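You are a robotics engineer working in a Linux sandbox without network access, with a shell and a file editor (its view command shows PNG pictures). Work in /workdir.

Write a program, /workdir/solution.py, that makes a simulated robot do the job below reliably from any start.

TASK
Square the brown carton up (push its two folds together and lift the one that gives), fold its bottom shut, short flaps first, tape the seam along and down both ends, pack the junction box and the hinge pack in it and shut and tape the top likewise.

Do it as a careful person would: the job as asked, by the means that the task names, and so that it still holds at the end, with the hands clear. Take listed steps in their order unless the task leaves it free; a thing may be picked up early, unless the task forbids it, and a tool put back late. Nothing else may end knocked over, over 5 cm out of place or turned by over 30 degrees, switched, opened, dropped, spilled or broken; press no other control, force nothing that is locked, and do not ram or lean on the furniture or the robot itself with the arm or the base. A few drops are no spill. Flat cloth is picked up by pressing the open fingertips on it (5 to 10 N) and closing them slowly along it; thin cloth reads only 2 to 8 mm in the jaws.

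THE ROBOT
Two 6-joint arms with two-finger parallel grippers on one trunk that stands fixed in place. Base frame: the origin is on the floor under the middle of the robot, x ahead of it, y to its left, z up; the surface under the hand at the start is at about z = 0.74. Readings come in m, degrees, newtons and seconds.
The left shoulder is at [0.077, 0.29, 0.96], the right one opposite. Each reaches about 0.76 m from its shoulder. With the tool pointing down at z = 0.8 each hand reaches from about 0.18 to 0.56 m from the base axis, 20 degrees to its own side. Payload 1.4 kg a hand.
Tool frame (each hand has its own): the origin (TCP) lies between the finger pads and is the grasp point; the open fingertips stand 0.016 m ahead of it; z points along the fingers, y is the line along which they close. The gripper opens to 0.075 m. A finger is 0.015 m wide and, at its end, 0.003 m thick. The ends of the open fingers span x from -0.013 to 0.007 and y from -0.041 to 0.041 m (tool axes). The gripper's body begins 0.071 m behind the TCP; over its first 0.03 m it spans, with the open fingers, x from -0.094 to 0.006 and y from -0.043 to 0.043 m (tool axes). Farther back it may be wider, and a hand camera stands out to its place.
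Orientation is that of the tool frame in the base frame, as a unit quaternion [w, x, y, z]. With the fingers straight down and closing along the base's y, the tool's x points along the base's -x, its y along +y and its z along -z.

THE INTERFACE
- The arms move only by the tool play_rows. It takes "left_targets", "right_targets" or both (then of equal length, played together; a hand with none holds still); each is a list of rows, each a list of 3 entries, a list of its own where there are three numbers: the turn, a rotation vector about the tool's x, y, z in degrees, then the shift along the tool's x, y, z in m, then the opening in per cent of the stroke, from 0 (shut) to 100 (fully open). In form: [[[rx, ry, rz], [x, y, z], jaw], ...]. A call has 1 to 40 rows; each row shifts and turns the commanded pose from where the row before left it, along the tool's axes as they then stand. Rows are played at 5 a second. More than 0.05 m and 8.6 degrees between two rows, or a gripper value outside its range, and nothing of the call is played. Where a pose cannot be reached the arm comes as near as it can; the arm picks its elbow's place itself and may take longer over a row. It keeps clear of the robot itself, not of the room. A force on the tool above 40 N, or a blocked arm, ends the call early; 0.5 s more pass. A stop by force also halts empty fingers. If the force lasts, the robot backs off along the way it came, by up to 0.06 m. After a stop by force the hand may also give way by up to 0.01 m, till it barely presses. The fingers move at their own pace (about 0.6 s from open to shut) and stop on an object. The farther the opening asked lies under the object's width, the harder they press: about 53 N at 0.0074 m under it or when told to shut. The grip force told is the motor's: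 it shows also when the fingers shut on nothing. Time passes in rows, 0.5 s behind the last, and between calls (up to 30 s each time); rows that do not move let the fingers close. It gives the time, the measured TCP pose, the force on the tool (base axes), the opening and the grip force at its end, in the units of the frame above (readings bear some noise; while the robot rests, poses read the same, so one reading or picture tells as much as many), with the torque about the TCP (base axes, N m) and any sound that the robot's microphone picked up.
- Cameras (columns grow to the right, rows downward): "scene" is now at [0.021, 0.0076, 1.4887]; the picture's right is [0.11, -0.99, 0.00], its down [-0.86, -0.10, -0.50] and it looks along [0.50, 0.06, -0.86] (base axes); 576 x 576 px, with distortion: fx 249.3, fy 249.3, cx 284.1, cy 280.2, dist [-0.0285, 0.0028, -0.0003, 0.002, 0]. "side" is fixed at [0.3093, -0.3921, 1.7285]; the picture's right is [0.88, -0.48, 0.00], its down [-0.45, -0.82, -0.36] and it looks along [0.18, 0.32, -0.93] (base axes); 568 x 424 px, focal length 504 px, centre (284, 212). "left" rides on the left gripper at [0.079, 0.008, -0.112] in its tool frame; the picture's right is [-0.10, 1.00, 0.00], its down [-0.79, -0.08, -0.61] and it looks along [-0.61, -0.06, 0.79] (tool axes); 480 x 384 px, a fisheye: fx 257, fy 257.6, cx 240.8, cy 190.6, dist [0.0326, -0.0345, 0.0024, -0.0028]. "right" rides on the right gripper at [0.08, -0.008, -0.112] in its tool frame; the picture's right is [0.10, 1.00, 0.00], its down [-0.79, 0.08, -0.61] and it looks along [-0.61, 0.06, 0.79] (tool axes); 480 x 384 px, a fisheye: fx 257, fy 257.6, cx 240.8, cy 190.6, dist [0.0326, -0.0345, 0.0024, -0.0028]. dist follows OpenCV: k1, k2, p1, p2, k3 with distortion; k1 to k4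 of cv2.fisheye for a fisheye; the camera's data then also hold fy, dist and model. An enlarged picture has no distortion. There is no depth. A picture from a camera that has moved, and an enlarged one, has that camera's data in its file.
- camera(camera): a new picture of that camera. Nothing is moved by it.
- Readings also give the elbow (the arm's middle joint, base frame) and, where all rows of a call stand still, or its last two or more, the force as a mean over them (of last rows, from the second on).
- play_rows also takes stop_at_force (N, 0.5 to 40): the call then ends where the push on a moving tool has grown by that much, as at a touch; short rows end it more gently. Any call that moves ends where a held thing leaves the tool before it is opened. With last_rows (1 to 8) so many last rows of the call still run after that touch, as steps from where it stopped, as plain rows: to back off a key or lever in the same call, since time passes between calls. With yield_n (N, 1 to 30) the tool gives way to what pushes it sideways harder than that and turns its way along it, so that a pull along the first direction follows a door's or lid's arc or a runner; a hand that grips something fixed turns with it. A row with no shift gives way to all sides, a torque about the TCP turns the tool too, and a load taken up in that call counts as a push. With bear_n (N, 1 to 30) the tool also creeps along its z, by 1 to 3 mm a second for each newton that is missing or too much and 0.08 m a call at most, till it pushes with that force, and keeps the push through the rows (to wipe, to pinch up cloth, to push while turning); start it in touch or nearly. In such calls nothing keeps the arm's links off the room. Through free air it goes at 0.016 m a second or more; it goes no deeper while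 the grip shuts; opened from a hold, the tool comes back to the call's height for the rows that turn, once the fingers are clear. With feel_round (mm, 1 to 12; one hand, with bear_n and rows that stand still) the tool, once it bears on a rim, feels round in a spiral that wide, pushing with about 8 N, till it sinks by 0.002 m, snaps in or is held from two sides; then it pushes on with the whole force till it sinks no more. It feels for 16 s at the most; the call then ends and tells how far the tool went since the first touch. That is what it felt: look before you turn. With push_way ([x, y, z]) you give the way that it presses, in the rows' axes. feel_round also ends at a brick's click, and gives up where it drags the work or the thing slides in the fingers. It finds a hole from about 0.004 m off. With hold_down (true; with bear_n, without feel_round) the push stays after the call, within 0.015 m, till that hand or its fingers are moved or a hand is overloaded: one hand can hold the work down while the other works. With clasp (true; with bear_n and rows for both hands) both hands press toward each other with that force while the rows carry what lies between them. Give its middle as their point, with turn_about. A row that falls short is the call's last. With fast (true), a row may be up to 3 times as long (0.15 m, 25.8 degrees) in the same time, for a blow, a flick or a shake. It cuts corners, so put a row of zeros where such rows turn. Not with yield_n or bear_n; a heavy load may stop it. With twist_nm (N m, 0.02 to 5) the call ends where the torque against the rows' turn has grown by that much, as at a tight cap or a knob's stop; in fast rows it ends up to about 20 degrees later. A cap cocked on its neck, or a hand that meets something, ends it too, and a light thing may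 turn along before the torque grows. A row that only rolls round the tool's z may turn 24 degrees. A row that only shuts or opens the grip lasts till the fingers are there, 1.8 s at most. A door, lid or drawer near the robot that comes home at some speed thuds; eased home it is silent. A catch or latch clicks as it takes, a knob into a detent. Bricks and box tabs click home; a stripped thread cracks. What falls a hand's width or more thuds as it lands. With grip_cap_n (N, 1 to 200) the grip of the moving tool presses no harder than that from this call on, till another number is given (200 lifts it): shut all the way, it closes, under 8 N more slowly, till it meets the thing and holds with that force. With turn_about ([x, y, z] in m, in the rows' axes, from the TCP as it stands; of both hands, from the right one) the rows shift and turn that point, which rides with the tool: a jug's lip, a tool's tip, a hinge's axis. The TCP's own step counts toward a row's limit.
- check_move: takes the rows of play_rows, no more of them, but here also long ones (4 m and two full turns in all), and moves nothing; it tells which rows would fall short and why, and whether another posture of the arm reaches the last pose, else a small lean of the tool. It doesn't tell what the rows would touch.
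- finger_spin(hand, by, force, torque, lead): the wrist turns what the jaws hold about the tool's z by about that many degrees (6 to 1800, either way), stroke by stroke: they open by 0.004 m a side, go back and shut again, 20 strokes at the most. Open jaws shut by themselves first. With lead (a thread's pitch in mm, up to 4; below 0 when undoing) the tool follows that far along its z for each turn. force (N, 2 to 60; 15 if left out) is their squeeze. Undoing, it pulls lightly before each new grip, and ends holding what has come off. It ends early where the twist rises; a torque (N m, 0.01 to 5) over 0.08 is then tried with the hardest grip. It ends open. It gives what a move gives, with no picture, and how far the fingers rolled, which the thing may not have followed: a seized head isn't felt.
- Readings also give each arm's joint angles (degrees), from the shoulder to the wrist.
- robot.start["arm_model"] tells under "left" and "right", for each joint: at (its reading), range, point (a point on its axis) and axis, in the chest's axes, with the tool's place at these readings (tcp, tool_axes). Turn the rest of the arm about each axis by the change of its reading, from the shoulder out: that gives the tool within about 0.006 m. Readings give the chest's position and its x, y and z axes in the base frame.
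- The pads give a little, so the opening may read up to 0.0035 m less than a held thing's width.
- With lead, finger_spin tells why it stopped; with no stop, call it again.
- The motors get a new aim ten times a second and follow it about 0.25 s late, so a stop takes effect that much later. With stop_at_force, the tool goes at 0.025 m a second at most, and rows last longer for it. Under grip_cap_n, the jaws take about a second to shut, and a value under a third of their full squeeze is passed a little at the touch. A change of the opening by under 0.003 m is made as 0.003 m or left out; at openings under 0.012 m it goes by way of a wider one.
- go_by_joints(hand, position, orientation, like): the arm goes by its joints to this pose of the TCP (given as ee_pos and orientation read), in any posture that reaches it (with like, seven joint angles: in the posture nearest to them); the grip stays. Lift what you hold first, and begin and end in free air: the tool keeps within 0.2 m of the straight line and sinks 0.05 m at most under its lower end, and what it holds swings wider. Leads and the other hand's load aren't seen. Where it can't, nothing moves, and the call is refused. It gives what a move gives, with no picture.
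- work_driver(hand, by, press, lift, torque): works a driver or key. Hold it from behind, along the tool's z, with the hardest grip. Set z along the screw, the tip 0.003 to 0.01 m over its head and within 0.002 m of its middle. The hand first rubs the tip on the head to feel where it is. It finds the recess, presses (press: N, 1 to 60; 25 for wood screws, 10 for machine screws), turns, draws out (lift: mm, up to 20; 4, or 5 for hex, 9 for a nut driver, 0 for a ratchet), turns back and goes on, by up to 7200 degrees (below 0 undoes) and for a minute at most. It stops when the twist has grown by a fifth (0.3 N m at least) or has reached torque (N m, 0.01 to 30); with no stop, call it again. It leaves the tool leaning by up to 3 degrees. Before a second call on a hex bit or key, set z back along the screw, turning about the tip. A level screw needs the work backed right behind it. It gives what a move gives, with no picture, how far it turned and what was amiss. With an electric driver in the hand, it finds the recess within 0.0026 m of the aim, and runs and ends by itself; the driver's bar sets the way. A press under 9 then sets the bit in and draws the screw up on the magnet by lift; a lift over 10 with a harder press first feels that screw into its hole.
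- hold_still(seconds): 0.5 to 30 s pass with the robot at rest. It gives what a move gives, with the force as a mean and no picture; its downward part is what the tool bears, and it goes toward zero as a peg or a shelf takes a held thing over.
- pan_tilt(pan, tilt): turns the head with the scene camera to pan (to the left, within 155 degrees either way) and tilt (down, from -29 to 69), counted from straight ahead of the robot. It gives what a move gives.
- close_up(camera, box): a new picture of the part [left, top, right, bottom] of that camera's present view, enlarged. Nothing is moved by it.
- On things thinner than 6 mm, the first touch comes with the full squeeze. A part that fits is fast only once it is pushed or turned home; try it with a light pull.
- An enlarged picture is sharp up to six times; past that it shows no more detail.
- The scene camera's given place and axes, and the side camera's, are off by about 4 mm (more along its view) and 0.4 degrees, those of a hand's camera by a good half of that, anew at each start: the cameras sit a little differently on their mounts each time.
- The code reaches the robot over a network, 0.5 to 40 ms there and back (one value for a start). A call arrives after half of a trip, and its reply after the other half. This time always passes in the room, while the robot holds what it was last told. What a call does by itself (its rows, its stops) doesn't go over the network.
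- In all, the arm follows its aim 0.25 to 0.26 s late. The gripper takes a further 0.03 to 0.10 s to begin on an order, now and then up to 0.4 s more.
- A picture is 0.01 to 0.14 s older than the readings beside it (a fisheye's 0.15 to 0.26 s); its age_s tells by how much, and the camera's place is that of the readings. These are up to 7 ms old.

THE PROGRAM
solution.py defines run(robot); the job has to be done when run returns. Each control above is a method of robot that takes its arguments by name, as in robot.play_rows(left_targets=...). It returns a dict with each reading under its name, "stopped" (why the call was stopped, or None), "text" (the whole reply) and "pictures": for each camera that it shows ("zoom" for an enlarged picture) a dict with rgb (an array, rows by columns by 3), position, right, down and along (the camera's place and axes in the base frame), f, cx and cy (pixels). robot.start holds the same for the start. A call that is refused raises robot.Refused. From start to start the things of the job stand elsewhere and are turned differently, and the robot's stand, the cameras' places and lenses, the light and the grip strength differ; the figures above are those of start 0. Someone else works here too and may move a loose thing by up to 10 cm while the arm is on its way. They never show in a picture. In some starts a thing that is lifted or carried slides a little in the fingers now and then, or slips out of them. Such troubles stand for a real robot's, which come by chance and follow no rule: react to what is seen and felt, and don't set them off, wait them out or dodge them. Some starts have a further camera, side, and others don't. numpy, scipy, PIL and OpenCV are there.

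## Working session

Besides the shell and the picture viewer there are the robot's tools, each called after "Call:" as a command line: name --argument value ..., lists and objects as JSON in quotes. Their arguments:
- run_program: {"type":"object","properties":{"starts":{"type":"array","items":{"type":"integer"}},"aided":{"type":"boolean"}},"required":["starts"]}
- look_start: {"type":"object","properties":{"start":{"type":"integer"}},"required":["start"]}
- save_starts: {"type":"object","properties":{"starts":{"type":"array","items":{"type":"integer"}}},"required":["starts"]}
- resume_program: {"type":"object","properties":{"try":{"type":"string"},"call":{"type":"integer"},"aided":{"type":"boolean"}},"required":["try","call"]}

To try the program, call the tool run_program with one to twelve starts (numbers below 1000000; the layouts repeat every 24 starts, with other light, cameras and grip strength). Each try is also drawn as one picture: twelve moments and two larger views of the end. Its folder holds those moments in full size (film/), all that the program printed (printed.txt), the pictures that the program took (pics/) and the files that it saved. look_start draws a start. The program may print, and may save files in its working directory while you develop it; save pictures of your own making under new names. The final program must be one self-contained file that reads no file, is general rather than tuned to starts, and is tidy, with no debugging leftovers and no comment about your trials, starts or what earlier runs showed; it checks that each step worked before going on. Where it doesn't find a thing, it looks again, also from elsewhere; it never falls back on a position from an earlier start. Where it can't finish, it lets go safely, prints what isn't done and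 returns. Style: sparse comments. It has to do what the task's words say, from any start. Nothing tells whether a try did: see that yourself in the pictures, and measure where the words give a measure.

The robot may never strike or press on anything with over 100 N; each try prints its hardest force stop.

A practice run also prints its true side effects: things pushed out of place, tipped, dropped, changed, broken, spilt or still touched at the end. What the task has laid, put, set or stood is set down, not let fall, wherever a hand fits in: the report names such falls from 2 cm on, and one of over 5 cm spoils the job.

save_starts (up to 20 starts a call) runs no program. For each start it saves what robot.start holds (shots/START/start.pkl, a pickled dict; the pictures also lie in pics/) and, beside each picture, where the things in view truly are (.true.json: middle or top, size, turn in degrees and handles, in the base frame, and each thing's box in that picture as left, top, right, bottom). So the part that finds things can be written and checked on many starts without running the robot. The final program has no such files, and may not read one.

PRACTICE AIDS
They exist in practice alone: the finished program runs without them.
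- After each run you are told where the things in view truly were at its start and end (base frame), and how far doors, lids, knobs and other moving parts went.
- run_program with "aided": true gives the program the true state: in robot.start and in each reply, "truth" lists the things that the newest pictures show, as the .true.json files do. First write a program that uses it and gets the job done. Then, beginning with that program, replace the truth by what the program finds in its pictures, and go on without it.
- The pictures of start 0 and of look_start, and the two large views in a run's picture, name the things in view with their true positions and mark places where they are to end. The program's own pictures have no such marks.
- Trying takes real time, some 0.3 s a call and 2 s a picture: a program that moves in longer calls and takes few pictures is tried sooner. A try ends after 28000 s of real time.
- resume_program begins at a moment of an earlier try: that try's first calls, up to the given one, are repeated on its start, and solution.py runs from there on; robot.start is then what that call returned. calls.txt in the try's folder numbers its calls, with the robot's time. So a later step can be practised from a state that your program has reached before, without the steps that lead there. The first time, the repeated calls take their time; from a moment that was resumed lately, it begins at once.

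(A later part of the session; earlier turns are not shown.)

Call:
run_program --starts '[62,70,72,73,75,78,80,90,93,74,77,83]' --aided true

```text
start 62: the program ran to its end; ended at 1061 s after 615 calls; force stops 1, the hardest at 40 N; side effects: none; picture: runs/123_start62/film.png
truly, at the start (base frame, m): brown carton middle [0.482, -0.132, 0.74], turned -112.0 degrees; junction box middle [0.366, 0.198, 0.76], turned -108.0 degrees; brown carton inside top [0.445, -0.116, 0.812], turned -112.0 degrees; hinge pack middle [0.489, 0.199, 0.756], turned 26.0 degrees; red tape gun middle [0.524, -0.459, 0.768], turned 20.0 degrees; brown carton right wall middle [0.417, -0.289, 0.743], turned to 2.0 degrees (shut 90.0, open 0.0); brown carton right bottom flap middle [0.345, -0.259, 0.743], turned to -0.0 degrees (shut 90.0, open 0.0); brown carton back wall middle [0.428, -0.261, 0.749], turned to 178.0 degrees (shut 90.0, open 0.0); brown carton back top flap middle [0.504, -0.292, 0.749], turned to 0.0 degrees (shut 90.0, open 0.0); brown carton back bottom flap middle [0.353, -0.23, 0.749], turned to 0.0 degrees (shut 90.0, open 0.0)
truly, at the end (base frame, m): brown carton middle [0.381, -0.034, 0.786], turned 64.0 degrees; junction box middle [0.409, -0.066, 0.767], turned -116.0 degrees; brown carton inside top [0.446, -0.065, 0.746], turned 64.0 degrees; hinge pack middle [0.452, -0.103, 0.763], turned 66.0 degrees
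truly, parts that move: brown carton right wall turns from 90 (shut) to 0 (open) degrees: 2 at the start, 2 to 135 on the way, 88.2 at the end; brown carton right bottom flap turns from 90 (shut) to 0 (open) degrees: -0 at the start, -0.1 to 152 on the way, 89.7 at the end; brown carton back wall turns from 90 (shut) to 0 (open) degrees: 178 at the start, 45 to 178 on the way, 91.8 at the end; brown carton back top flap turns from 90 (shut) to 0 (open) degrees: 0 at the start, -1.3 to 90.3 on the way, 90.3 at the end; brown carton back bottom flap turns from 90 (shut) to 0 (open) degrees: 0 at the start, -38.5 to 90.4 on the way, 90 at the end; brown carton front top flap turns from 90 (shut) to 0 (open) degrees: 0 at the start, -0.7 to 90.4 on the way, 90.3 at the end; brown carton left wall turns from 90 (shut) to 0 (open) degrees: 2 at the start, 2 to 135 on the way, 88.2 at the end; brown carton left bottom flap turns from 90 (shut) to 0 (open) degrees: 0 at the start, 0 to 97.7 on the way, 89.7 at the end

start 70: the program ran to its end; ended at 941 s after 624 calls; force stops 0; side effects: none; picture: runs/123_start70/film.png
truly, at the start (base frame, m): brown carton middle [0.41, -0.393, 0.738], turned -38.0 degrees; junction box middle [0.461, -0.071, 0.757], turned 28.0 degrees; brown carton inside top [0.386, -0.424, 0.81], turned -38.0 degrees; hinge pack middle [0.595, -0.082, 0.753], turned -123.0 degrees; brown carton left wall middle [0.387, -0.374, 0.744], turned to 2.0 degrees (shut 90.0, open 0.0); brown carton left bottom flap middle [0.339, -0.435, 0.744], turned to 0.0 degrees (shut 90.0, open 0.0); brown carton front bottom flap middle [0.361, -0.457, 0.738], turned to 0.0 degrees (shut 90.0, open 0.0); brown carton left top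 flap middle [0.434, -0.313, 0.744], turned to 0.0 degrees (shut 90.0, open 0.0); brown carton front top flap middle [0.46, -0.328, 0.738], turned to 0.0 degrees (shut 90.0, open 0.0); brown carton back wall middle [0.521, -0.478, 0.747], turned to 178.0 degrees (shut 90.0, open 0.0); brown carton back bottom flap middle [0.471, -0.543, 0.747], turned to 0.0 degrees (shut 90.0, open 0.0); brown carton back top flap middle [0.571, -0.414, 0.747], turned to 0.0 degrees (shut 90.0, open 0.0); brown carton right top flap middle [0.592, -0.436, 0.74], turned to -0.0 degrees (shut 90.0, open 0.0); red tape gun middle [0.4, -0.721, 0.765], turned 1.0 degrees
truly, at the end (base frame, m): brown carton middle [0.564, -0.07, 0.853], turned 76.0 degrees; junction box middle [0.623, 0.148, 0.757], turned -16.0 degrees; brown carton inside top [0.495, -0.052, 0.892], turned 76.0 degrees; hinge pack middle [0.477, 0.19, 0.753], turned 165.0 degrees; brown carton left wall middle [0.47, -0.151, 0.853], turned to 89.6 degrees (shut 90.0, open 0.0); brown carton left bottom flap middle [0.479, -0.116, 0.894], turned to 90.0 degrees (shut 90.0, open 0.0); brown carton right bottom flap middle [0.511, 0.012, 0.894], turned to 90.5 degrees (shut 90.0, open 0.0); brown carton right wall middle [0.519, 0.047, 0.853], turned to 89.6 degrees (shut 90.0, open 0.0); brown carton back bottom flap middle [0.46, -0.043, 0.898], turned to 90.3 degrees (shut 90.0, open 0.0); brown carton back wall middle [0.425, -0.034, 0.853], turned to 90.4 degrees (shut 90.0, open 0.0); brown carton left top flap middle [0.47, -0.152, 0.775], turned to -1.1 degrees (shut 90.0, open 0.0); brown carton front bottom flap middle [0.53, -0.061, 0.898], turned to 90.3 degrees (shut 90.0, open 0.0); brown carton right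 top flap middle [0.519, 0.046, 0.775], turned to 0.9 degrees (shut 90.0, open 0.0); brown carton back top flap middle [0.425, -0.034, 0.771], turned to 0.1 degrees (shut 90.0, open 0.0); brown carton front top flap middle [0.564, -0.07, 0.771], turned to 0.8 degrees (shut 90.0, open 0.0)
truly, parts that move: brown carton left wall turns from 90 (shut) to 0 (open) degrees: 2 at the start, 2 to 135 on the way, 89.6 at the end; brown carton left bottom flap turns from 90 (shut) to 0 (open) degrees: 0 at the start, 0 to 103.2 on the way, 90 at the end; brown carton front bottom flap turns from 90 (shut) to 0 (open) degrees: 0 at the start, 0 to 90.4 on the way, 90.3 at the end; brown carton left top flap turns from 90 (shut) to 0 (open) degrees: 0 at the start, -2.5 to 0 on the way, -1.1 at the end; brown carton front top flap turns from 90 (shut) to 0 (open) degrees: 0 at the start, -0.3 to 3.7 on the way, 0.8 at the end; brown carton back wall turns from 90 (shut) to 0 (open) degrees: 178 at the start, 45 to 178 on the way, 90.4 at the end; brown carton back bottom flap turns from 90 (shut) to 0 (open) degrees: 0 at the start, -34 to 90.4 on the way, 90.3 at the end; brown carton back top flap turns from 90 (shut) to 0 (open) degrees: 0 at the start, -2.5 to 1.6 on the way, 0.1 at the end

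start 72: the program ran to its end; ended at 501 s after 290 calls; force stops 0; side effects: tape gun on the floor; picture: runs/123_start72/film.png
truly, at the start (base frame, m): brown carton middle [0.459, -0.116, 0.74], turned -97.0 degrees; junction box middle [0.461, 0.146, 0.76], turned 44.0 degrees; brown carton inside top [0.42, -0.111, 0.812], turned -97.0 degrees; hinge pack middle [0.564, 0.109, 0.756], turned 101.0 degrees; brown carton back bottom flap middle [0.361, -0.245, 0.749], turned to 0.0 degrees (shut 90.0, open 0.0); brown carton front bottom flap middle [0.378, -0.106, 0.74], turned to 0.0 degrees (shut 90.0, open 0.0); brown carton left bottom flap middle [0.386, -0.077, 0.747], turned to 0.0 degrees (shut 90.0, open 0.0); brown carton back wall middle [0.442, -0.255, 0.749], turned to 178.0 degrees (shut 90.0, open 0.0); brown carton left wall middle [0.463, -0.086, 0.747], turned to 2.0 degrees (shut 90.0, open 0.0); brown carton back top flap middle [0.522, -0.265, 0.749], turned to 0.0 degrees (shut 90.0, open 0.0); brown carton front top flap middle [0.54, -0.126, 0.74], turned to 0.0 degrees (shut 90.0, open 0.0); brown carton left top flap middle [0.54, -0.096, 0.747], turned to 0.0 degrees (shut 90.0, open 0.0); red tape gun middle [0.483, -0.47, 0.768], turned -24.0 degrees
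truly, at the end (base frame, m): brown carton middle [0.577, -0.051, 0.855], turned 78.0 degrees; junction box middle [0.509, 0.293, 0.76], turned -1.0 degrees; brown carton inside top [0.507, -0.036, 0.895], turned 78.0 degrees; hinge pack middle [0.579, 0.191, 0.756], turned 168.0 degrees; brown carton right bottom flap middle [0.52, 0.031, 0.896], turned to 91.0 degrees (shut 90.0, open 0.0); brown carton left wall middle [0.485, -0.133, 0.855], turned to 88.1 degrees (shut 90.0, open 0.0); brown carton right wall middle [0.529, 0.066, 0.855], turned to 88.1 degrees (shut 90.0, open 0.0); brown carton left bottom flap middle [0.494, -0.099, 0.897], turned to 90.0 degrees (shut 90.0, open 0.0); brown carton back bottom flap middle [0.473, -0.024, 0.901], turned to 90.3 degrees (shut 90.0, open 0.0); brown carton back wall middle [0.438, -0.016, 0.855], turned to 91.9 degrees (shut 90.0, open 0.0); brown carton left top flap middle [0.485, -0.134, 0.778], turned to -1.1 degrees (shut 90.0, open 0.0); brown carton right top flap middle [0.529, 0.065, 0.778], turned to 1.0 degrees (shut 90.0, open 0.0); brown carton front bottom flap middle [0.542, -0.044, 0.901], turned to 90.3 degrees (shut 90.0, open 0.0); brown carton back top flap middle [0.438, -0.016, 0.774], turned to 0.3 degrees (shut 90.0, open 0.0); brown carton front top flap middle [0.577, -0.051, 0.774], turned to 0.6 degrees (shut 90.0, open 0.0)
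truly, parts that move: brown carton back bottom flap turns from 90 (shut) to 0 (open) degrees: 0 at the start, -27.1 to 90.4 on the way, 90.3 at the end; brown carton front bottom flap turns from 90 (shut) to 0 (open) degrees: 0 at the start, -0.1 to 90.4 on the way, 90.3 at the end; brown carton left bottom flap turns from 90 (shut) to 0 (open) degrees: 0 at the start, 0 to 102.7 on the way, 90 at the end; brown carton back wall turns from 90 (shut) to 0 (open) degrees: 178 at the start, 45 to 178 on the way, 91.9 at the end; brown carton left wall turns from 90 (shut) to 0 (open) degrees: 2 at the start, 2 to 135 on the way, 88.1 at the end; brown carton back top flap turns from 90 (shut) to 0 (open) degrees: 0 at the start, -2.7 to 1.5 on the way, 0.3 at the end; brown carton front top flap turns from 90 (shut) to 0 (open) degrees: 0 at the start, -0.7 to 4.4 on the way, 0.6 at the end; brown carton left top flap turns from 90 (shut) to 0 (open) degrees: 0 at the start, -2.7 to 0 on the way, -1.1 at the end

start 73: the program ran to its end; ended at 1027 s after 595 calls; force stops 0; side effects: none; picture: runs/123_start73/film.png
truly, at the start (base frame, m): brown carton middle [0.501, -0.046, 0.738], turned -9.0 degrees; junction box middle [0.414, 0.223, 0.757], turned 120.0 degrees; brown carton inside top [0.495, -0.085, 0.81], turned -9.0 degrees; hinge pack middle [0.539, 0.303, 0.753], turned -166.0 degrees; red tape gun middle [0.643, -0.306, 0.765], turned 8.0 degrees; brown carton left bottom flap middle [0.459, -0.118, 0.744], turned to 0.0 degrees (shut 90.0, open 0.0); brown carton front bottom flap middle [0.488, -0.126, 0.738], turned to 0.0 degrees (shut 90.0, open 0.0)
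truly, at the end (base frame, m): brown carton middle [0.42, -0.012, 0.783], turned 66.0 degrees; junction box middle [0.443, -0.04, 0.764], turned -111.0 degrees; brown carton inside top [0.486, -0.041, 0.744], turned 66.0 degrees; hinge pack middle [0.488, -0.081, 0.76], turned -110.0 degrees
truly, parts that move: brown carton left bottom flap turns from 90 (shut) to 0 (open) degrees: 0 at the start, 0 to 98.1 on the way, 89.7 at the end; brown carton front bottom flap turns from 90 (shut) to 0 (open) degrees: 0 at the start, -0.4 to 90.4 on the way, 90 at the end; brown carton left top flap turns from 90 (shut) to 0 (open) degrees: 0 at the start, -1.8 to 106.5 on the way, 90 at the end; brown carton front top flap turns from 90 (shut) to 0 (open) degrees: 0 at the start, -1.3 to 90.4 on the way, 90.3 at the end; brown carton left wall turns from 90 (shut) to 0 (open) degrees: 2 at the start, 2 to 135 on the way, 87.6 at the end; brown carton back bottom flap turns from 90 (shut) to 0 (open) degrees: 0 at the start, -38.7 to 90.3 on the way, 90 at the end; brown carton back top flap turns from 90 (shut) to 0 (open) degrees: 0 at the start, -1.5 to 90.4 on the way, 90.3 at the end; brown carton right bottom flap turns from 90 (shut) to 0 (open) degrees: -0 at the start, -0.1 to 152.8 on the way, 89.7 at the end

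start 75: the program ran to its end; ended at 1068 s after 610 calls; force stops 0; side effects: none; picture: runs/123_start75/film.png
truly, at the start (base frame, m): brown carton middle [0.521, -0.123, 0.736], turned -80.0 degrees; junction box middle [0.492, 0.115, 0.755], turned 33.0 degrees; brown carton inside top [0.482, -0.13, 0.808], turned -80.0 degrees; hinge pack middle [0.594, 0.157, 0.751], turned -89.0 degrees; brown carton back bottom flap middle [0.466, -0.275, 0.745], turned to 0.0 degrees (shut 90.0, open 0.0); brown carton front bottom flap middle [0.441, -0.137, 0.736], turned to 0.0 degrees (shut 90.0, open 0.0); brown carton left bottom flap middle [0.44, -0.107, 0.742], turned to 0.0 degrees (shut 90.0, open 0.0); brown carton back wall middle [0.546, -0.261, 0.745], turned to 178.0 degrees (shut 90.0, open 0.0); brown carton left wall middle [0.516, -0.093, 0.742], turned to 2.0 degrees (shut 90.0, open 0.0); brown carton left top flap middle [0.592, -0.08, 0.742], turned to 0.0 degrees (shut 90.0, open 0.0); brown carton back top flap middle [0.626, -0.246, 0.745], turned to 0.0 degrees (shut 90.0, open 0.0); brown carton front top flap middle [0.601, -0.109, 0.736], turned to 0.0 degrees (shut 90.0, open 0.0); red tape gun middle [0.562, -0.5, 0.763], turned -12.0 degrees
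truly, at the end (base frame, m): brown carton middle [0.409, -0.006, 0.781], turned 76.0 degrees; junction box middle [0.429, -0.047, 0.762], turned 77.0 degrees; brown carton inside top [0.478, -0.023, 0.742], turned 76.0 degrees; hinge pack middle [0.497, -0.053, 0.758], turned 83.0 degrees
truly, parts that move: brown carton back bottom flap turns from 90 (shut) to 0 (open) degrees: 0 at the start, -39.8 to 90.4 on the way, 90 at the end; brown carton front bottom flap turns from 90 (shut) to 0 (open) degrees: 0 at the start, -1.8 to 90.4 on the way, 90 at the end; brown carton left bottom flap turns from 90 (shut) to 0 (open) degrees: 0 at the start, 0 to 99.7 on the way, 89.7 at the end; brown carton back wall turns from 90 (shut) to 0 (open) degrees: 178 at the start, 45 to 178 on the way, 90.4 at the end; brown carton left wall turns from 90 (shut) to 0 (open) degrees: 2 at the start, 2 to 135 on the way, 89.6 at the end; brown carton left top flap turns from 90 (shut) to 0 (open) degrees: 0 at the start, -1.9 to 104.6 on the way, 90 at the end; brown carton back top flap turns from 90 (shut) to 0 (open) degrees: 0 at the start, -1.4 to 90.4 on the way, 90.3 at the end; brown carton front top flap turns from 90 (shut) to 0 (open) degrees: 0 at the start, -2.1 to 90.4 on the way, 90.3 at the end

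start 78: the program ran to its end; ended at 1169 s after 651 calls; force stops 0; side effects: none; picture: runs/123_start78/film.png
truly, at the start (base frame, m): brown carton middle [0.535, -0.227, 0.75], turned -124.0 degrees; junction box middle [0.564, -0.003, 0.769], turned -119.0 degrees; brown carton inside top [0.502, -0.206, 0.822], turned -124.0 degrees; hinge pack middle [0.673, -0.049, 0.765], turned -93.0 degrees; brown carton back bottom flap middle [0.389, -0.299, 0.759], turned to 0.0 degrees (shut 90.0, open 0.0); brown carton right bottom flap middle [0.376, -0.326, 0.752], turned to -0.0 degrees (shut 90.0, open 0.0); brown carton back wall middle [0.457, -0.344, 0.759], turned to 178.0 degrees (shut 90.0, open 0.0); brown carton front bottom flap middle [0.467, -0.183, 0.75], turned to 0.0 degrees (shut 90.0, open 0.0); brown carton left bottom flap middle [0.487, -0.16, 0.756], turned to 0.0 degrees (shut 90.0, open 0.0); brown carton left wall middle [0.551, -0.202, 0.756], turned to 2.0 degrees (shut 90.0, open 0.0); brown carton back top flap middle [0.525, -0.389, 0.759], turned to 0.0 degrees (shut 90.0, open 0.0); brown carton front top flap middle [0.602, -0.272, 0.75], turned to 0.0 degrees (shut 90.0, open 0.0); brown carton left top flap middle [0.616, -0.245, 0.756], turned to 0.0 degrees (shut 90.0, open 0.0)
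truly, at the end (base frame, m): brown carton middle [0.398, -0.042, 0.796], turned 82.0 degrees; junction box middle [0.418, -0.08, 0.782], turned -99.0 degrees; brown carton inside top [0.469, -0.052, 0.756], turned 82.0 degrees; hinge pack middle [0.487, -0.088, 0.772], turned 98.0 degrees
truly, parts that move: brown carton back bottom flap turns from 90 (shut) to 0 (open) degrees: 0 at the start, -25.1 to 90.4 on the way, 90 at the end; brown carton right bottom flap turns from 90 (shut) to 0 (open) degrees: -0 at the start, -0.1 to 154.7 on the way, 89.7 at the end; brown carton back wall turns from 90 (shut) to 0 (open) degrees: 178 at the start, 45 to 178 on the way, 89.8 at the end; brown carton front bottom flap turns from 90 (shut) to 0 (open) degrees: 0 at the start, -0.1 to 90.4 on the way, 90 at the end; brown carton left bottom flap turns from 90 (shut) to 0 (open) degrees: 0 at the start, 0 to 96.7 on the way, 89.7 at the end; brown carton left wall turns from 90 (shut) to 0 (open) degrees: 2 at the start, 2 to 135 on the way, 90.2 at the end; brown carton back top flap turns from 90 (shut) to 0 (open) degrees: 0 at the start, -3.1 to 90.4 on the way, 90.3 at the end; brown carton front top flap turns from 90 (shut) to 0 (open) degrees: 0 at the start, -0.2 to 90.4 on the way, 90.3 at the end

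start 80: the program ran to its end; ended at 811 s after 465 calls; force stops 1, the hardest at 43 N; side effects: none; picture: runs/123_start80/film.png
truly, at the start (base frame, m): brown carton middle [0.414, 0.121, 0.732], turned -33.0 degrees; junction box middle [0.337, 0.323, 0.752], turned -11.0 degrees; brown carton inside top [0.393, 0.088, 0.804], turned -33.0 degrees; hinge pack middle [0.438, 0.363, 0.748], turned -83.0 degrees; brown carton left top flap middle [0.432, 0.202, 0.739], turned to 0.0 degrees (shut 90.0, open 0.0); brown carton left wall middle [0.389, 0.137, 0.739], turned to 2.0 degrees (shut 90.0, open 0.0); brown carton front top flap middle [0.459, 0.189, 0.732], turned to 0.0 degrees (shut 90.0, open 0.0); red tape gun middle [0.572, -0.28, 0.76], turned 27.0 degrees; brown carton left bottom flap middle [0.347, 0.073, 0.739], turned to 0.0 degrees (shut 90.0, open 0.0); brown carton front bottom flap middle [0.37, 0.053, 0.732], turned to 0.0 degrees (shut 90.0, open 0.0); brown carton back bottom flap middle [0.486, -0.024, 0.741], turned to 0.0 degrees (shut 90.0, open 0.0); brown carton right bottom flap middle [0.514, -0.038, 0.735], turned to -0.0 degrees (shut 90.0, open 0.0)
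truly, at the end (base frame, m): brown carton middle [0.536, 0.066, 0.778], turned -54.0 degrees; junction box middle [0.508, 0.062, 0.765], turned -54.0 degrees; brown carton inside top [0.477, 0.025, 0.738], turned -54.0 degrees; hinge pack middle [0.442, 0.037, 0.755], turned 132.0 degrees; brown carton left top flap middle [0.419, 0.106, 0.856], turned to -0.7 degrees (shut 90.0, open 0.0)
truly, parts that move: brown carton left top flap turns from 90 (shut) to 0 (open) degrees: 0 at the start, -5.1 to 0.5 on the way, -0.7 at the end; brown carton left wall turns from 90 (shut) to 0 (open) degrees: 2 at the start, 2 to 135 on the way, 88.1 at the end; brown carton front top flap turns from 90 (shut) to 0 (open) degrees: 0 at the start, -0.2 to 5.8 on the way, 1.2 at the end; brown carton left bottom flap turns from 90 (shut) to 0 (open) degrees: 0 at the start, -0.5 to 95.6 on the way, 89.8 at the end; brown carton front bottom flap turns from 90 (shut) to 0 (open) degrees: 0 at the start, -0.3 to 90.4 on the way, 90.2 at the end; brown carton back bottom flap turns from 90 (shut) to 0 (open) degrees: 0 at the start, -44.6 to 90.4 on the way, 90.2 at the end; brown carton right bottom flap turns from 90 (shut) to 0 (open) degrees: -0 at the start, -0.1 to 154.2 on the way, 89.8 at the end; brown carton back wall turns from 90 (shut) to 0 (open) degrees: 178 at the start, 45 to 178 on the way, 91.9 at the end

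start 90: the program ran to its end; ended at 1071 s after 584 calls; force stops 0; side effects: none; picture: runs/123_start90/film.png
truly, at the start (base frame, m): brown carton middle [0.486, -0.175, 0.736], turned -71.0 degrees; junction box middle [0.468, 0.012, 0.755], turned 3.0 degrees; brown carton inside top [0.449, -0.188, 0.807], turned -71.0 degrees; hinge pack middle [0.617, 0.016, 0.751], turned 113.0 degrees; brown carton left bottom flap middle [0.403, -0.171, 0.742], turned to 0.0 degrees (shut 90.0, open 0.0); brown carton front bottom flap middle [0.409, -0.201, 0.736], turned to 0.0 degrees (shut 90.0, open 0.0); brown carton back bottom flap middle [0.454, -0.333, 0.745], turned to 0.0 degrees (shut 90.0, open 0.0); brown carton left wall middle [0.476, -0.146, 0.742], turned to 2.0 degrees (shut 90.0, open 0.0); brown carton back wall middle [0.531, -0.307, 0.745], turned to 178.0 degrees (shut 90.0, open 0.0); brown carton left top flap middle [0.55, -0.121, 0.742], turned to 0.0 degrees (shut 90.0, open 0.0); brown carton front top flap middle [0.563, -0.148, 0.736], turned to 0.0 degrees (shut 90.0, open 0.0); brown carton back top flap middle [0.608, -0.281, 0.745], turned to 0.0 degrees (shut 90.0, open 0.0); red tape gun middle [0.453, -0.563, 0.763], turned 1.0 degrees
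truly, at the end (base frame, m): brown carton middle [0.513, -0.03, 0.781], turned -107.0 degrees; junction box middle [0.481, -0.007, 0.768], turned -107.0 degrees; brown carton inside top [0.445, -0.008, 0.742], turned -107.0 degrees; hinge pack middle [0.435, 0.028, 0.758], turned 81.0 degrees; brown carton back top flap middle [0.375, 0.007, 0.863], turned to 0.8 degrees (shut 90.0, open 0.0); brown carton left top flap middle [0.466, 0.057, 0.842], turned to 58.8 degrees (shut 90.0, open 0.0); brown carton left wall middle [0.474, 0.086, 0.781], turned to 87.5 degrees (shut 90.0, open 0.0); brown carton right top flap middle [0.422, -0.077, 0.837], turned to 66.8 degrees (shut 90.0, open 0.0); brown carton back wall middle [0.375, 0.007, 0.781], turned to 92.5 degrees (shut 90.0, open 0.0); brown carton right wall middle [0.413, -0.108, 0.781], turned to 87.5 degrees (shut 90.0, open 0.0); brown carton front top flap middle [0.514, -0.03, 0.863], turned to -1.3 degrees (shut 90.0, open 0.0); brown carton left bottom flap middle [0.465, 0.052, 0.739], turned to 89.7 degrees (shut 90.0, open 0.0); brown carton back bottom flap middle [0.409, -0.003, 0.736], turned to 90.0 degrees (shut 90.0, open 0.0); red tape gun middle [0.452, -0.564, 0.763], turned 0.0 degrees; brown carton right bottom flap middle [0.423, -0.074, 0.739], turned to 89.7 degrees (shut 90.0, open 0.0); brown carton front bottom flap middle [0.479, -0.019, 0.736], turned to 90.0 degrees (shut 90.0, open 0.0)
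truly, parts that move: brown carton left bottom flap turns from 90 (shut) to 0 (open) degrees: 0 at the start, 0 to 101.7 on the way, 89.7 at the end; brown carton front bottom flap turns from 90 (shut) to 0 (open) degrees: 0 at the start, -1.2 to 90.4 on the way, 90 at the end; brown carton back bottom flap turns from 90 (shut) to 0 (open) degrees: 0 at the start, -32.3 to 90.4 on the way, 90 at the end; brown carton left wall turns from 90 (shut) to 0 (open) degrees: 2 at the start, 2 to 135 on the way, 87.5 at the end; brown carton back wall turns from 90 (shut) to 0 (open) degrees: 178 at the start, 45 to 178 on the way, 92.5 at the end; brown carton left top flap turns from 90 (shut) to 0 (open) degrees: 0 at the start, -2.6 to 99.4 on the way, 58.8 at the end; brown carton front top flap turns from 90 (shut) to 0 (open) degrees: 0 at the start, -1.4 to 3.7 on the way, -1.3 at the end; brown carton back top flap turns from 90 (shut) to 0 (open) degrees: 0 at the start, -2.7 to 2.7 on the way, 0.8 at the end

start 93: the program ran to its end; ended at 859 s after 485 calls; force stops 0; side effects: none; picture: runs/123_start93/film.png
truly, at the start (base frame, m): brown carton middle [0.468, -0.126, 0.738], turned -122.0 degrees; junction box middle [0.389, 0.088, 0.757], turned 1.0 degrees; brown carton inside top [0.434, -0.105, 0.81], turned -122.0 degrees; hinge pack middle [0.529, 0.103, 0.753], turned 95.0 degrees; brown carton back bottom flap middle [0.324, -0.201, 0.747], turned to 0.0 degrees (shut 90.0, open 0.0); brown carton back wall middle [0.393, -0.244, 0.747], turned to 178.0 degrees (shut 90.0, open 0.0); brown carton front bottom flap middle [0.399, -0.082, 0.738], turned to 0.0 degrees (shut 90.0, open 0.0); brown carton left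 bottom flap middle [0.418, -0.059, 0.745], turned to 0.0 degrees (shut 90.0, open 0.0); brown carton left wall middle [0.484, -0.1, 0.745], turned to 2.0 degrees (shut 90.0, open 0.0); brown carton back top flap middle [0.462, -0.287, 0.747], turned to 0.0 degrees (shut 90.0, open 0.0); brown carton front top flap middle [0.537, -0.169, 0.738], turned to 0.0 degrees (shut 90.0, open 0.0); brown carton left top flap middle [0.549, -0.141, 0.745], turned to 0.0 degrees (shut 90.0, open 0.0)
truly, at the end (base frame, m): brown carton middle [0.534, 0.014, 0.784], turned -53.0 degrees; junction box middle [0.5, 0.382, 0.757], turned -7.0 degrees; brown carton inside top [0.476, -0.029, 0.744], turned -53.0 degrees; hinge pack middle [0.441, -0.022, 0.761], turned 131.0 degrees; brown carton left top flap middle [0.417, 0.051, 0.861], turned to 0.3 degrees (shut 90.0, open 0.0); brown carton back top flap middle [0.421, -0.074, 0.865], turned to 0.8 degrees (shut 90.0, open 0.0); brown carton left wall middle [0.417, 0.051, 0.784], turned to 88.5 degrees (shut 90.0, open 0.0); brown carton front top flap middle [0.533, 0.013, 0.865], turned to 1.1 degrees (shut 90.0, open 0.0); brown carton right top flap middle [0.538, -0.112, 0.861], turned to 1.0 degrees (shut 90.0, open 0.0); brown carton back wall middle [0.421, -0.075, 0.784], turned to 91.5 degrees (shut 90.0, open 0.0); brown carton left bottom flap middle [0.438, 0.023, 0.742], turned to 89.9 degrees (shut 90.0, open 0.0); brown carton right wall middle [0.538, -0.112, 0.784], turned to 88.5 degrees (shut 90.0, open 0.0); brown carton front bottom flap middle [0.505, -0.008, 0.738], turned to 90.2 degrees (shut 90.0, open 0.0); brown carton right bottom flap middle [0.516, -0.084, 0.742], turned to 89.9 degrees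 (shut 90.0, open 0.0); brown carton back bottom flap middle [0.449, -0.053, 0.738], turned to 90.2 degrees (shut 90.0, open 0.0); red tape gun middle [0.497, -0.569, 0.765], turned -24.0 degrees
truly, parts that move: brown carton back bottom flap turns from 90 (shut) to 0 (open) degrees: 0 at the start, -31.4 to 90.4 on the way, 90.2 at the end; brown carton back wall turns from 90 (shut) to 0 (open) degrees: 178 at the start, 45 to 178 on the way, 91.5 at the end; brown carton front bottom flap turns from 90 (shut) to 0 (open) degrees: 0 at the start, 0 to 90.4 on the way, 90.2 at the end; brown carton left bottom flap turns from 90 (shut) to 0 (open) degrees: 0 at the start, 0 to 99.4 on the way, 89.9 at the end; brown carton left wall turns from 90 (shut) to 0 (open) degrees: 2 at the start, 2 to 135 on the way, 88.5 at the end; brown carton back top flap turns from 90 (shut) to 0 (open) degrees: 0 at the start, -2.1 to 2.1 on the way, 0.8 at the end; brown carton front top flap turns from 90 (shut) to 0 (open) degrees: 0 at the start, -0.9 to 5.9 on the way, 1.1 at the end; brown carton left top flap turns from 90 (shut) to 0 (open) degrees: 0 at the start, -2.1 to 3.1 on the way, 0.3 at the end

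start 74: the program ran to its end; ended at 1106 s after 642 calls; force stops 0; side effects: none; picture: runs/123_start74/film.png
truly, at the start (base frame, m): brown carton middle [0.451, -0.108, 0.742], turned -91.0 degrees; junction box middle [0.464, 0.092, 0.761], turned -3.0 degrees; brown carton inside top [0.411, -0.108, 0.814], turned -91.0 degrees; hinge pack middle [0.573, 0.054, 0.757], turned 57.0 degrees; brown carton front bottom flap middle [0.37, -0.107, 0.742], turned to 0.0 degrees (shut 90.0, open 0.0); brown carton left bottom flap middle [0.374, -0.077, 0.748], turned to 0.0 degrees (shut 90.0, open 0.0); brown carton back bottom flap middle [0.368, -0.247, 0.751], turned to 0.0 degrees (shut 90.0, open 0.0); brown carton left wall middle [0.451, -0.078, 0.748], turned to 2.0 degrees (shut 90.0, open 0.0); brown carton back wall middle [0.449, -0.248, 0.751], turned to 178.0 degrees (shut 90.0, open 0.0); brown carton left top flap middle [0.529, -0.079, 0.748], turned to 0.0 degrees (shut 90.0, open 0.0); brown carton front top flap middle [0.532, -0.109, 0.742], turned to 0.0 degrees (shut 90.0, open 0.0); brown carton back top flap middle [0.53, -0.249, 0.751], turned to 0.0 degrees (shut 90.0, open 0.0); red tape gun middle [0.415, -0.498, 0.769], turned 11.0 degrees
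truly, at the end (base frame, m): brown carton middle [0.406, -0.005, 0.788], turned 64.0 degrees; junction box middle [0.427, -0.035, 0.768], turned 67.0 degrees; brown carton inside top [0.471, -0.036, 0.748], turned 64.0 degrees; hinge pack middle [0.485, -0.07, 0.764], turned 76.0 degrees; red tape gun middle [0.422, -0.502, 0.769], turned 12.0 degrees
truly, parts that move: brown carton front bottom flap turns from 90 (shut) to 0 (open) degrees: 0 at the start, -1.3 to 90.4 on the way, 90 at the end; brown carton left bottom flap turns from 90 (shut) to 0 (open) degrees: 0 at the start, 0 to 100.4 on the way, 89.7 at the end; brown carton back bottom flap turns from 90 (shut) to 0 (open) degrees: 0 at the start, -37.8 to 90.4 on the way, 90 at the end; brown carton left wall turns from 90 (shut) to 0 (open) degrees: 2 at the start, 2 to 135 on the way, 87.3 at the end; brown carton back wall turns from 90 (shut) to 0 (open) degrees: 178 at the start, 45 to 178 on the way, 92.7 at the end; brown carton left top flap turns from 90 (shut) to 0 (open) degrees: 0 at the start, -2.1 to 99.5 on the way, 90 at the end; brown carton front top flap turns from 90 (shut) to 0 (open) degrees: 0 at the start, -1.1 to 90.4 on the way, 90.3 at the end; brown carton back top flap turns from 90 (shut) to 0 (open) degrees: 0 at the start, -14.1 to 90.4 on the way, 90.3 at the end

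start 77: the program ran to its end; ended at 1059 s after 626 calls; force stops 0; side effects: none; picture: runs/123_start77/film.png
truly, at the start (base frame, m): brown carton middle [0.451, -0.142, 0.732], turned -101.0 degrees; junction box middle [0.484, 0.085, 0.752], turned 159.0 degrees; brown carton inside top [0.412, -0.134, 0.804], turned -101.0 degrees; hinge pack middle [0.627, 0.098, 0.748], turned -151.0 degrees; brown carton back bottom flap middle [0.343, -0.263, 0.741], turned to 0.0 degrees (shut 90.0, open 0.0); brown carton right bottom flap middle [0.341, -0.293, 0.735], turned to -0.0 degrees (shut 90.0, open 0.0); brown carton back wall middle [0.423, -0.279, 0.741], turned to 178.0 degrees (shut 90.0, open 0.0); brown carton front bottom flap middle [0.371, -0.126, 0.732], turned to 0.0 degrees (shut 90.0, open 0.0); brown carton left bottom flap middle [0.381, -0.097, 0.739], turned to 0.0 degrees (shut 90.0, open 0.0); brown carton left wall middle [0.457, -0.113, 0.739], turned to 2.0 degrees (shut 90.0, open 0.0); brown carton back top flap middle [0.503, -0.295, 0.741], turned to 0.0 degrees (shut 90.0, open 0.0); brown carton front top flap middle [0.531, -0.158, 0.732], turned to 0.0 degrees (shut 90.0, open 0.0); brown carton left top flap middle [0.533, -0.128, 0.739], turned to 0.0 degrees (shut 90.0, open 0.0); red tape gun middle [0.431, -0.527, 0.76], turned -1.0 degrees
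truly, at the end (base frame, m): brown carton middle [0.4, 0.028, 0.778], turned 71.0 degrees; junction box middle [0.418, 0.003, 0.764], turned -107.0 degrees; brown carton inside top [0.468, 0.005, 0.738], turned 71.0 degrees; hinge pack middle [0.478, -0.021, 0.754], turned -98.0 degrees; red tape gun middle [0.437, -0.537, 0.76], turned -2.0 degrees
truly, parts that move: brown carton back bottom flap turns from 90 (shut) to 0 (open) degrees: 0 at the start, -26.6 to 90.4 on the way, 90 at the end; brown carton right bottom flap turns from 90 (shut) to 0 (open) degrees: -0 at the start, -0.1 to 152.6 on the way, 89.7 at the end; brown carton back wall turns from 90 (shut) to 0 (open) degrees: 178 at the start, 45 to 178 on the way, 92.2 at the end; brown carton front bottom flap turns from 90 (shut) to 0 (open) degrees: 0 at the start, -0.2 to 90.3 on the way, 90 at the end; brown carton left bottom flap turns from 90 (shut) to 0 (open) degrees: 0 at the start, 0 to 98.2 on the way, 89.7 at the end; brown carton left wall turns from 90 (shut) to 0 (open) degrees: 2 at the start, 2 to 135 on the way, 87.8 at the end; brown carton back top flap turns from 90 (shut) to 0 (open) degrees: 0 at the start, -2.7 to 90.4 on the way, 90.3 at the end; brown carton front top flap turns from 90 (shut) to 0 (open) degrees: 0 at the start, -1.5 to 90.4 on the way, 90.4 at the end

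start 83: the program ran to its end; ended at 893 s after 500 calls; force stops 0; side effects: none; picture: runs/123_start83/film.png
truly, at the start (base frame, m): brown carton middle [0.356, -0.25, 0.748], turned -115.0 degrees; junction box middle [0.441, 0.071, 0.767], turned -9.0 degrees; brown carton inside top [0.32, -0.233, 0.82], turned -115.0 degrees; hinge pack middle [0.548, 0.014, 0.763], turned 42.0 degrees; brown carton back wall middle [0.297, -0.377, 0.757], turned to 178.0 degrees (shut 90.0, open 0.0); brown carton back bottom flap middle [0.223, -0.342, 0.757], turned to 0.0 degrees (shut 90.0, open 0.0); brown carton back top flap middle [0.37, -0.411, 0.757], turned to 0.0 degrees (shut 90.0, open 0.0); brown carton left wall middle [0.369, -0.223, 0.754], turned to 2.0 degrees (shut 90.0, open 0.0); brown carton front bottom flap middle [0.283, -0.216, 0.748], turned to 0.0 degrees (shut 90.0, open 0.0); brown carton front top flap middle [0.43, -0.285, 0.748], turned to 0.0 degrees (shut 90.0, open 0.0); brown carton left bottom flap middle [0.299, -0.19, 0.754], turned to 0.0 degrees (shut 90.0, open 0.0); brown carton left top flap middle [0.439, -0.256, 0.754], turned to 0.0 degrees (shut 90.0, open 0.0); red tape gun middle [0.371, -0.604, 0.775], turned -24.0 degrees; leaflet middle [0.698, -0.281, 0.879], turned -107.0 degrees
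truly, at the end (base frame, m): brown carton middle [0.533, 0.021, 0.793], turned -53.0 degrees; junction box middle [0.452, 0.289, 0.767], turned -8.0 degrees; brown carton inside top [0.476, -0.022, 0.754], turned -53.0 degrees; hinge pack middle [0.449, -0.018, 0.77], turned -42.0 degrees; brown carton left top flap middle [0.417, 0.056, 0.871], turned to 0.5 degrees (shut 90.0, open 0.0); brown carton left wall middle [0.417, 0.056, 0.793], turned to 87.2 degrees (shut 90.0, open 0.0); brown carton back top flap middle [0.423, -0.071, 0.875], turned to 0.7 degrees (shut 90.0, open 0.0); brown carton front top flap middle [0.533, 0.021, 0.875], turned to 1.1 degrees (shut 90.0, open 0.0); brown carton right top flap middle [0.54, -0.105, 0.871], turned to 0.9 degrees (shut 90.0, open 0.0); brown carton back wall middle [0.423, -0.071, 0.793], turned to 92.8 degrees (shut 90.0, open 0.0); brown carton left bottom flap middle [0.439, 0.029, 0.752], turned to 89.8 degrees (shut 90.0, open 0.0); brown carton right wall middle [0.54, -0.106, 0.793], turned to 87.2 degrees (shut 90.0, open 0.0); brown carton front bottom flap middle [0.505, 0.0, 0.748], turned to 90.1 degrees (shut 90.0, open 0.0); red tape gun middle [0.377, -0.614, 0.775], turned -25.0 degrees; brown carton right bottom flap middle [0.517, -0.078, 0.752], turned to 89.8 degrees (shut 90.0, open 0.0); leaflet middle [0.711, -0.273, 0.879], turned -105.0 degrees
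truly, parts that move: brown carton back wall turns from 90 (shut) to 0 (open) degrees: 178 at the start, 45 to 178 on the way, 92.8 at the end; brown carton back bottom flap turns from 90 (shut) to 0 (open) degrees: 0 at the start, -40.8 to 90.3 on the way, 90.1 at the end; brown carton back top flap turns from 90 (shut) to 0 (open) degrees: 0 at the start, -1.5 to 2.3 on the way, 0.7 at the end; brown carton left wall turns from 90 (shut) to 0 (open) degrees: 2 at the start, 2 to 135 on the way, 87.2 at the end; brown carton front bottom flap turns from 90 (shut) to 0 (open) degrees: 0 at the start, -1.9 to 90.3 on the way, 90.1 at the end; brown carton front top flap turns from 90 (shut) to 0 (open) degrees: 0 at the start, -1 to 5.6 on the way, 1.1 at the end; brown carton left bottom flap turns from 90 (shut) to 0 (open) degrees: 0 at the start, 0 to 104.5 on the way, 89.8 at the end; brown carton left top flap turns from 90 (shut) to 0 (open) degrees: 0 at the start, -1.5 to 3.3 on the way, 0.5 at the end
```

```bash
cd /workdir; for s in 62 70 72 73 75 78 80 90 93 74 77 83; do echo "== $s"; grep -o "HALT.*\|!! [^!]*" runs/123_start$s/out.txt | grep -v "route .* [0-3]\.[0-9] -\?[0-3]$" | cut -c1-130 | tr '\n' ';'; echo; done
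```

```text
== 62
!! stopped stopped in row 11 (left hand): the force on the tool passed its limit at 40 N (the readings are from after the stop); t;!! recover stopped in row 11 (left hand):;!! route left 4.3 -1;
== 70
!! moved tape gun;HALT the tape does not take;
== 72
!! stopped stopped in row 13 (right hand): the held thing left the tool; the commanded pose is now the measured one;!! recover stopped in row 13 (right hand);!! again tape gun 0.0;!! moved tape gun;HALT the tape gun is not to be seen;
== 73
!! route left 4.6 -1;
== 75
!! att left 0.34;!! att right 0.21;
== 78
!! moved junction box;!! stopped stopped in row 3 (left hand): the held thing left the tool; the commanded pose is now the measured one;!! recover stopped in row 3 (left hand): ;!! att right 0.21;
== 80
!! stopped {'left': 'row 11 (row 11: the arm would meet the other arm; short by 0.007 m and 1.0 degrees)', 'right': 'row 11 (row 1;!! stopped {'left': 'row 10 (row 10: the arm would meet the other arm; short by 0.007 m and 1.0 degrees)'};!! stopped {'left': 'row 1 (row 1: the arm would meet the other arm; short by 0.006 m and 1.0 degrees)'};!! stopped stopped in row 16 (right hand): the force on the tool passed its limit at 43 N (the readings are from after the stop); ;!! recover stopped in row 16 (right hand);!! stopped stopped in row 4 (left hand): the held thing left the tool; the commanded pose is now the measured one;!! recover stopped in row 4 (left hand): ;!! again carton 0.82418627;!! again carton 0.8288216;!! again junction box -0.7470847368240356;!! moved junction box;HALT the junction box is not to be seen;!! again carton 0.8314116;
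== 90
!! stopped stopped in row 10 (right hand): the held thing left the tool; the commanded pose is now the measured one;!! recover stopped in row 10 (right hand);!! recover the hand does not get astride ;!! stopped stopped in row 1 (right hand): the held thing left the tool; the commanded pose is now the measured one;!! recover the hand does not get astride ;!! recover the hand does not get astride ;!! recover the hand does not get astride ;!! recover the hand does not get astride ;!! stopped stopped in row 4 (right hand): the held thing left the tool; the commanded pose is now the measured one;!! recover the hand does not get astride ;!! recover the hand does not get astride ;!! stopped stopped in row 3 (right hand): the held thing left the tool; the commanded pose is now the measured one;!! recover the hand does not get astride ;!! recover the hand does not get astride ;!! recover the hand does not get astride ;!! recover the hand does not get astride ;!! stopped stopped in row 2 (right hand): the held thing left the tool; the commanded pose is now the measured one;!! route right 4.3 -2;!! recover the hand does not get astride ;!! stopped stopped in row 4 (right hand): the held thing left the tool; the commanded pose is now the measured one;!! recover the hand does not get astride ;!! stopped stopped in row 4 (right hand): the held thing left the tool; the commanded pose is now the measured one;HALT the flaps do not stay shut;
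== 93
!! recover the grip has missed;!! moved junction box;!! recover the grip has missed;!! recover the grip has missed;!! recover the grip has missed;!! recover the grip has missed;!! recover the grip has missed;HALT the junction box does not go into the carton;
== 74
!! stopped stopped in row 7 (right hand): the held thing left the tool; the commanded pose is now the measured one;!! recover stopped in row 7 (right hand):;!! att right 0.39;!! again carton 0.8333634;
== 77
!! stopped stopped in row 7 (right hand): the held thing left the tool; the commanded pose is now the measured one;!! recover stopped in row 7 (right hand):;
== 83
!! stopped stopped in row 10 (right hand): the held thing left the tool; the commanded pose is now the measured one;!! recover stopped in row 10 (right hand);!! moved tape gun;!! recover the grip has missed;!! recover the grip has missed;!! recover the grip has missed;!! recover the grip has missed;!! recover the grip has missed;!! recover the grip has missed;HALT the junction box does not go into the carton;
```

```bash
cd /workdir; grep -n "skew\|tab \|taped\|swung\|astray\|over K" runs/123_start70/out.txt | cut -c1-1000 | head -16
```

```text
49:134 over K421,-26,886 ypr-106,-2,-61 a89 f0,0,-16,0,1,1,-1,-1 R0,-84,86 F-3,-2,-3 o3
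101:taped 0.0
103:astray [ 8. -4.]
106:swung 0.98
108:skew -5
110:208 over K 468 -51 -108 roller -2 44 -2 hat 68 35 90 F -2 -1 -4 
111:(7 12 0 | 7 -15 4)<11,-7>(7 12 -2 | 5 -7 4)*rip <-1,2>(-12 11 0 | 2 -7 -1)<1,3>(-14 12 -2 | -1 -6 -4)<-1,-0>(-3 12 -2 | -4 -5 -1)*rip <-0,-0>(10 12 0 | -2 -6 1)<0,-1>(25 12 -1 | -2 -6 0)*rip <-0,0>(41 12 -3 | 1 -6 -2)<-1,-1>(55 12 -4 | 1 -6 -2)*rip <-0,-0>(69 12 -3 | 1 -7 -3)<-0,-0>(83 12 -4 | 2 -7 -2)*rip (98 11 -7 | 3 -8 -3)(96 14 -4 | 1 -2 2)(126 13 -5 | 0 -1 0)(126 -23 -2 | -2 0 3)(117 -17 -2 | -4 3 3)(118 -20 -5 | -1 2 -1)(118 -20 -5 | -1 2 -1)(117 -20 -6 | -2 2 -1)*rip (118 -22 -3 | -2 0 1)(117 -21 -1 | -3 -4 4)*rip (117 -15 0 | -3 -3 5)(118 -13 0 | -3 -3 4)(118 -18 -4 | -3 2 2)*rip (118 -29 -5 | -3 2 1)(118 -39 -5 | -4 2 0)*rip (118 -46 -8 | -3 2 -1)(117 -53 -6 | -4 1 -1)(120 -56 -10 | 0 2 -4)*snap tab 4
116:taped 0.99
127:taped 0.0
134:taped 0.0
136:astray [ 9. -5.]
139:swung 0.96
141:skew -5
143:287 over K 494 -52 -104 roller 0 45 4 hat 73 36 91 F 0 0 -3 
144:(9 15 6 | 7 -15 3)<13,1>(11 11 2 | 5 -9 2)<-1,1>(-11 12 2 | 3 -8 2)*rip <-0,2>(-19 13 0 | -3 -8 -2)*rip <-0,0>(-5 11 1 | -5 -7 0)*rip <0,0>(11 11 2 | -2 -7 1)<-0,-1>(24 13 0 | -1 -7 0)*rip <-0,-0>(38 13 -1 | -1 -7 -1)<0,-0>(56 12 -3 | 2 -8 -2)*rip <-1,-0>(70 12 -3 | 3 -9 -3)<-0,-0>(82 12 -5 | 1 -9 -5)*rip (99 11 -6 | 3 -9 -5)(102 12 -4 | 5 -3 -2)(126 10 0 | -1 -5 2)(123 -21 7 | -3 -1 7)(118 -18 0 | -4 2 4)(118 -16 -4 | -2 4 -1)(117 -18 -4 | -2 3 -1)*rip (117 -22 -1 | -3 0 1)(118 -24 1 | -3 -1 1)(117 -20 0 | -4 -4 2)*rip (118 -14 0 | -4 -2 2)(118 -11 0 | -4 -1 2)(119 -16 -4 | -4 4 0)*rip (117 -26 -5 | -4 3 -1)(117 -36 -5 | -4 3 -1)*rip (117 -45 -5 | -4 2 -1)(118 -55 -3 | -4 0 0)(119 -56 -5 | -1 0 -1)*snap tab 4
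149:taped 0.84
```

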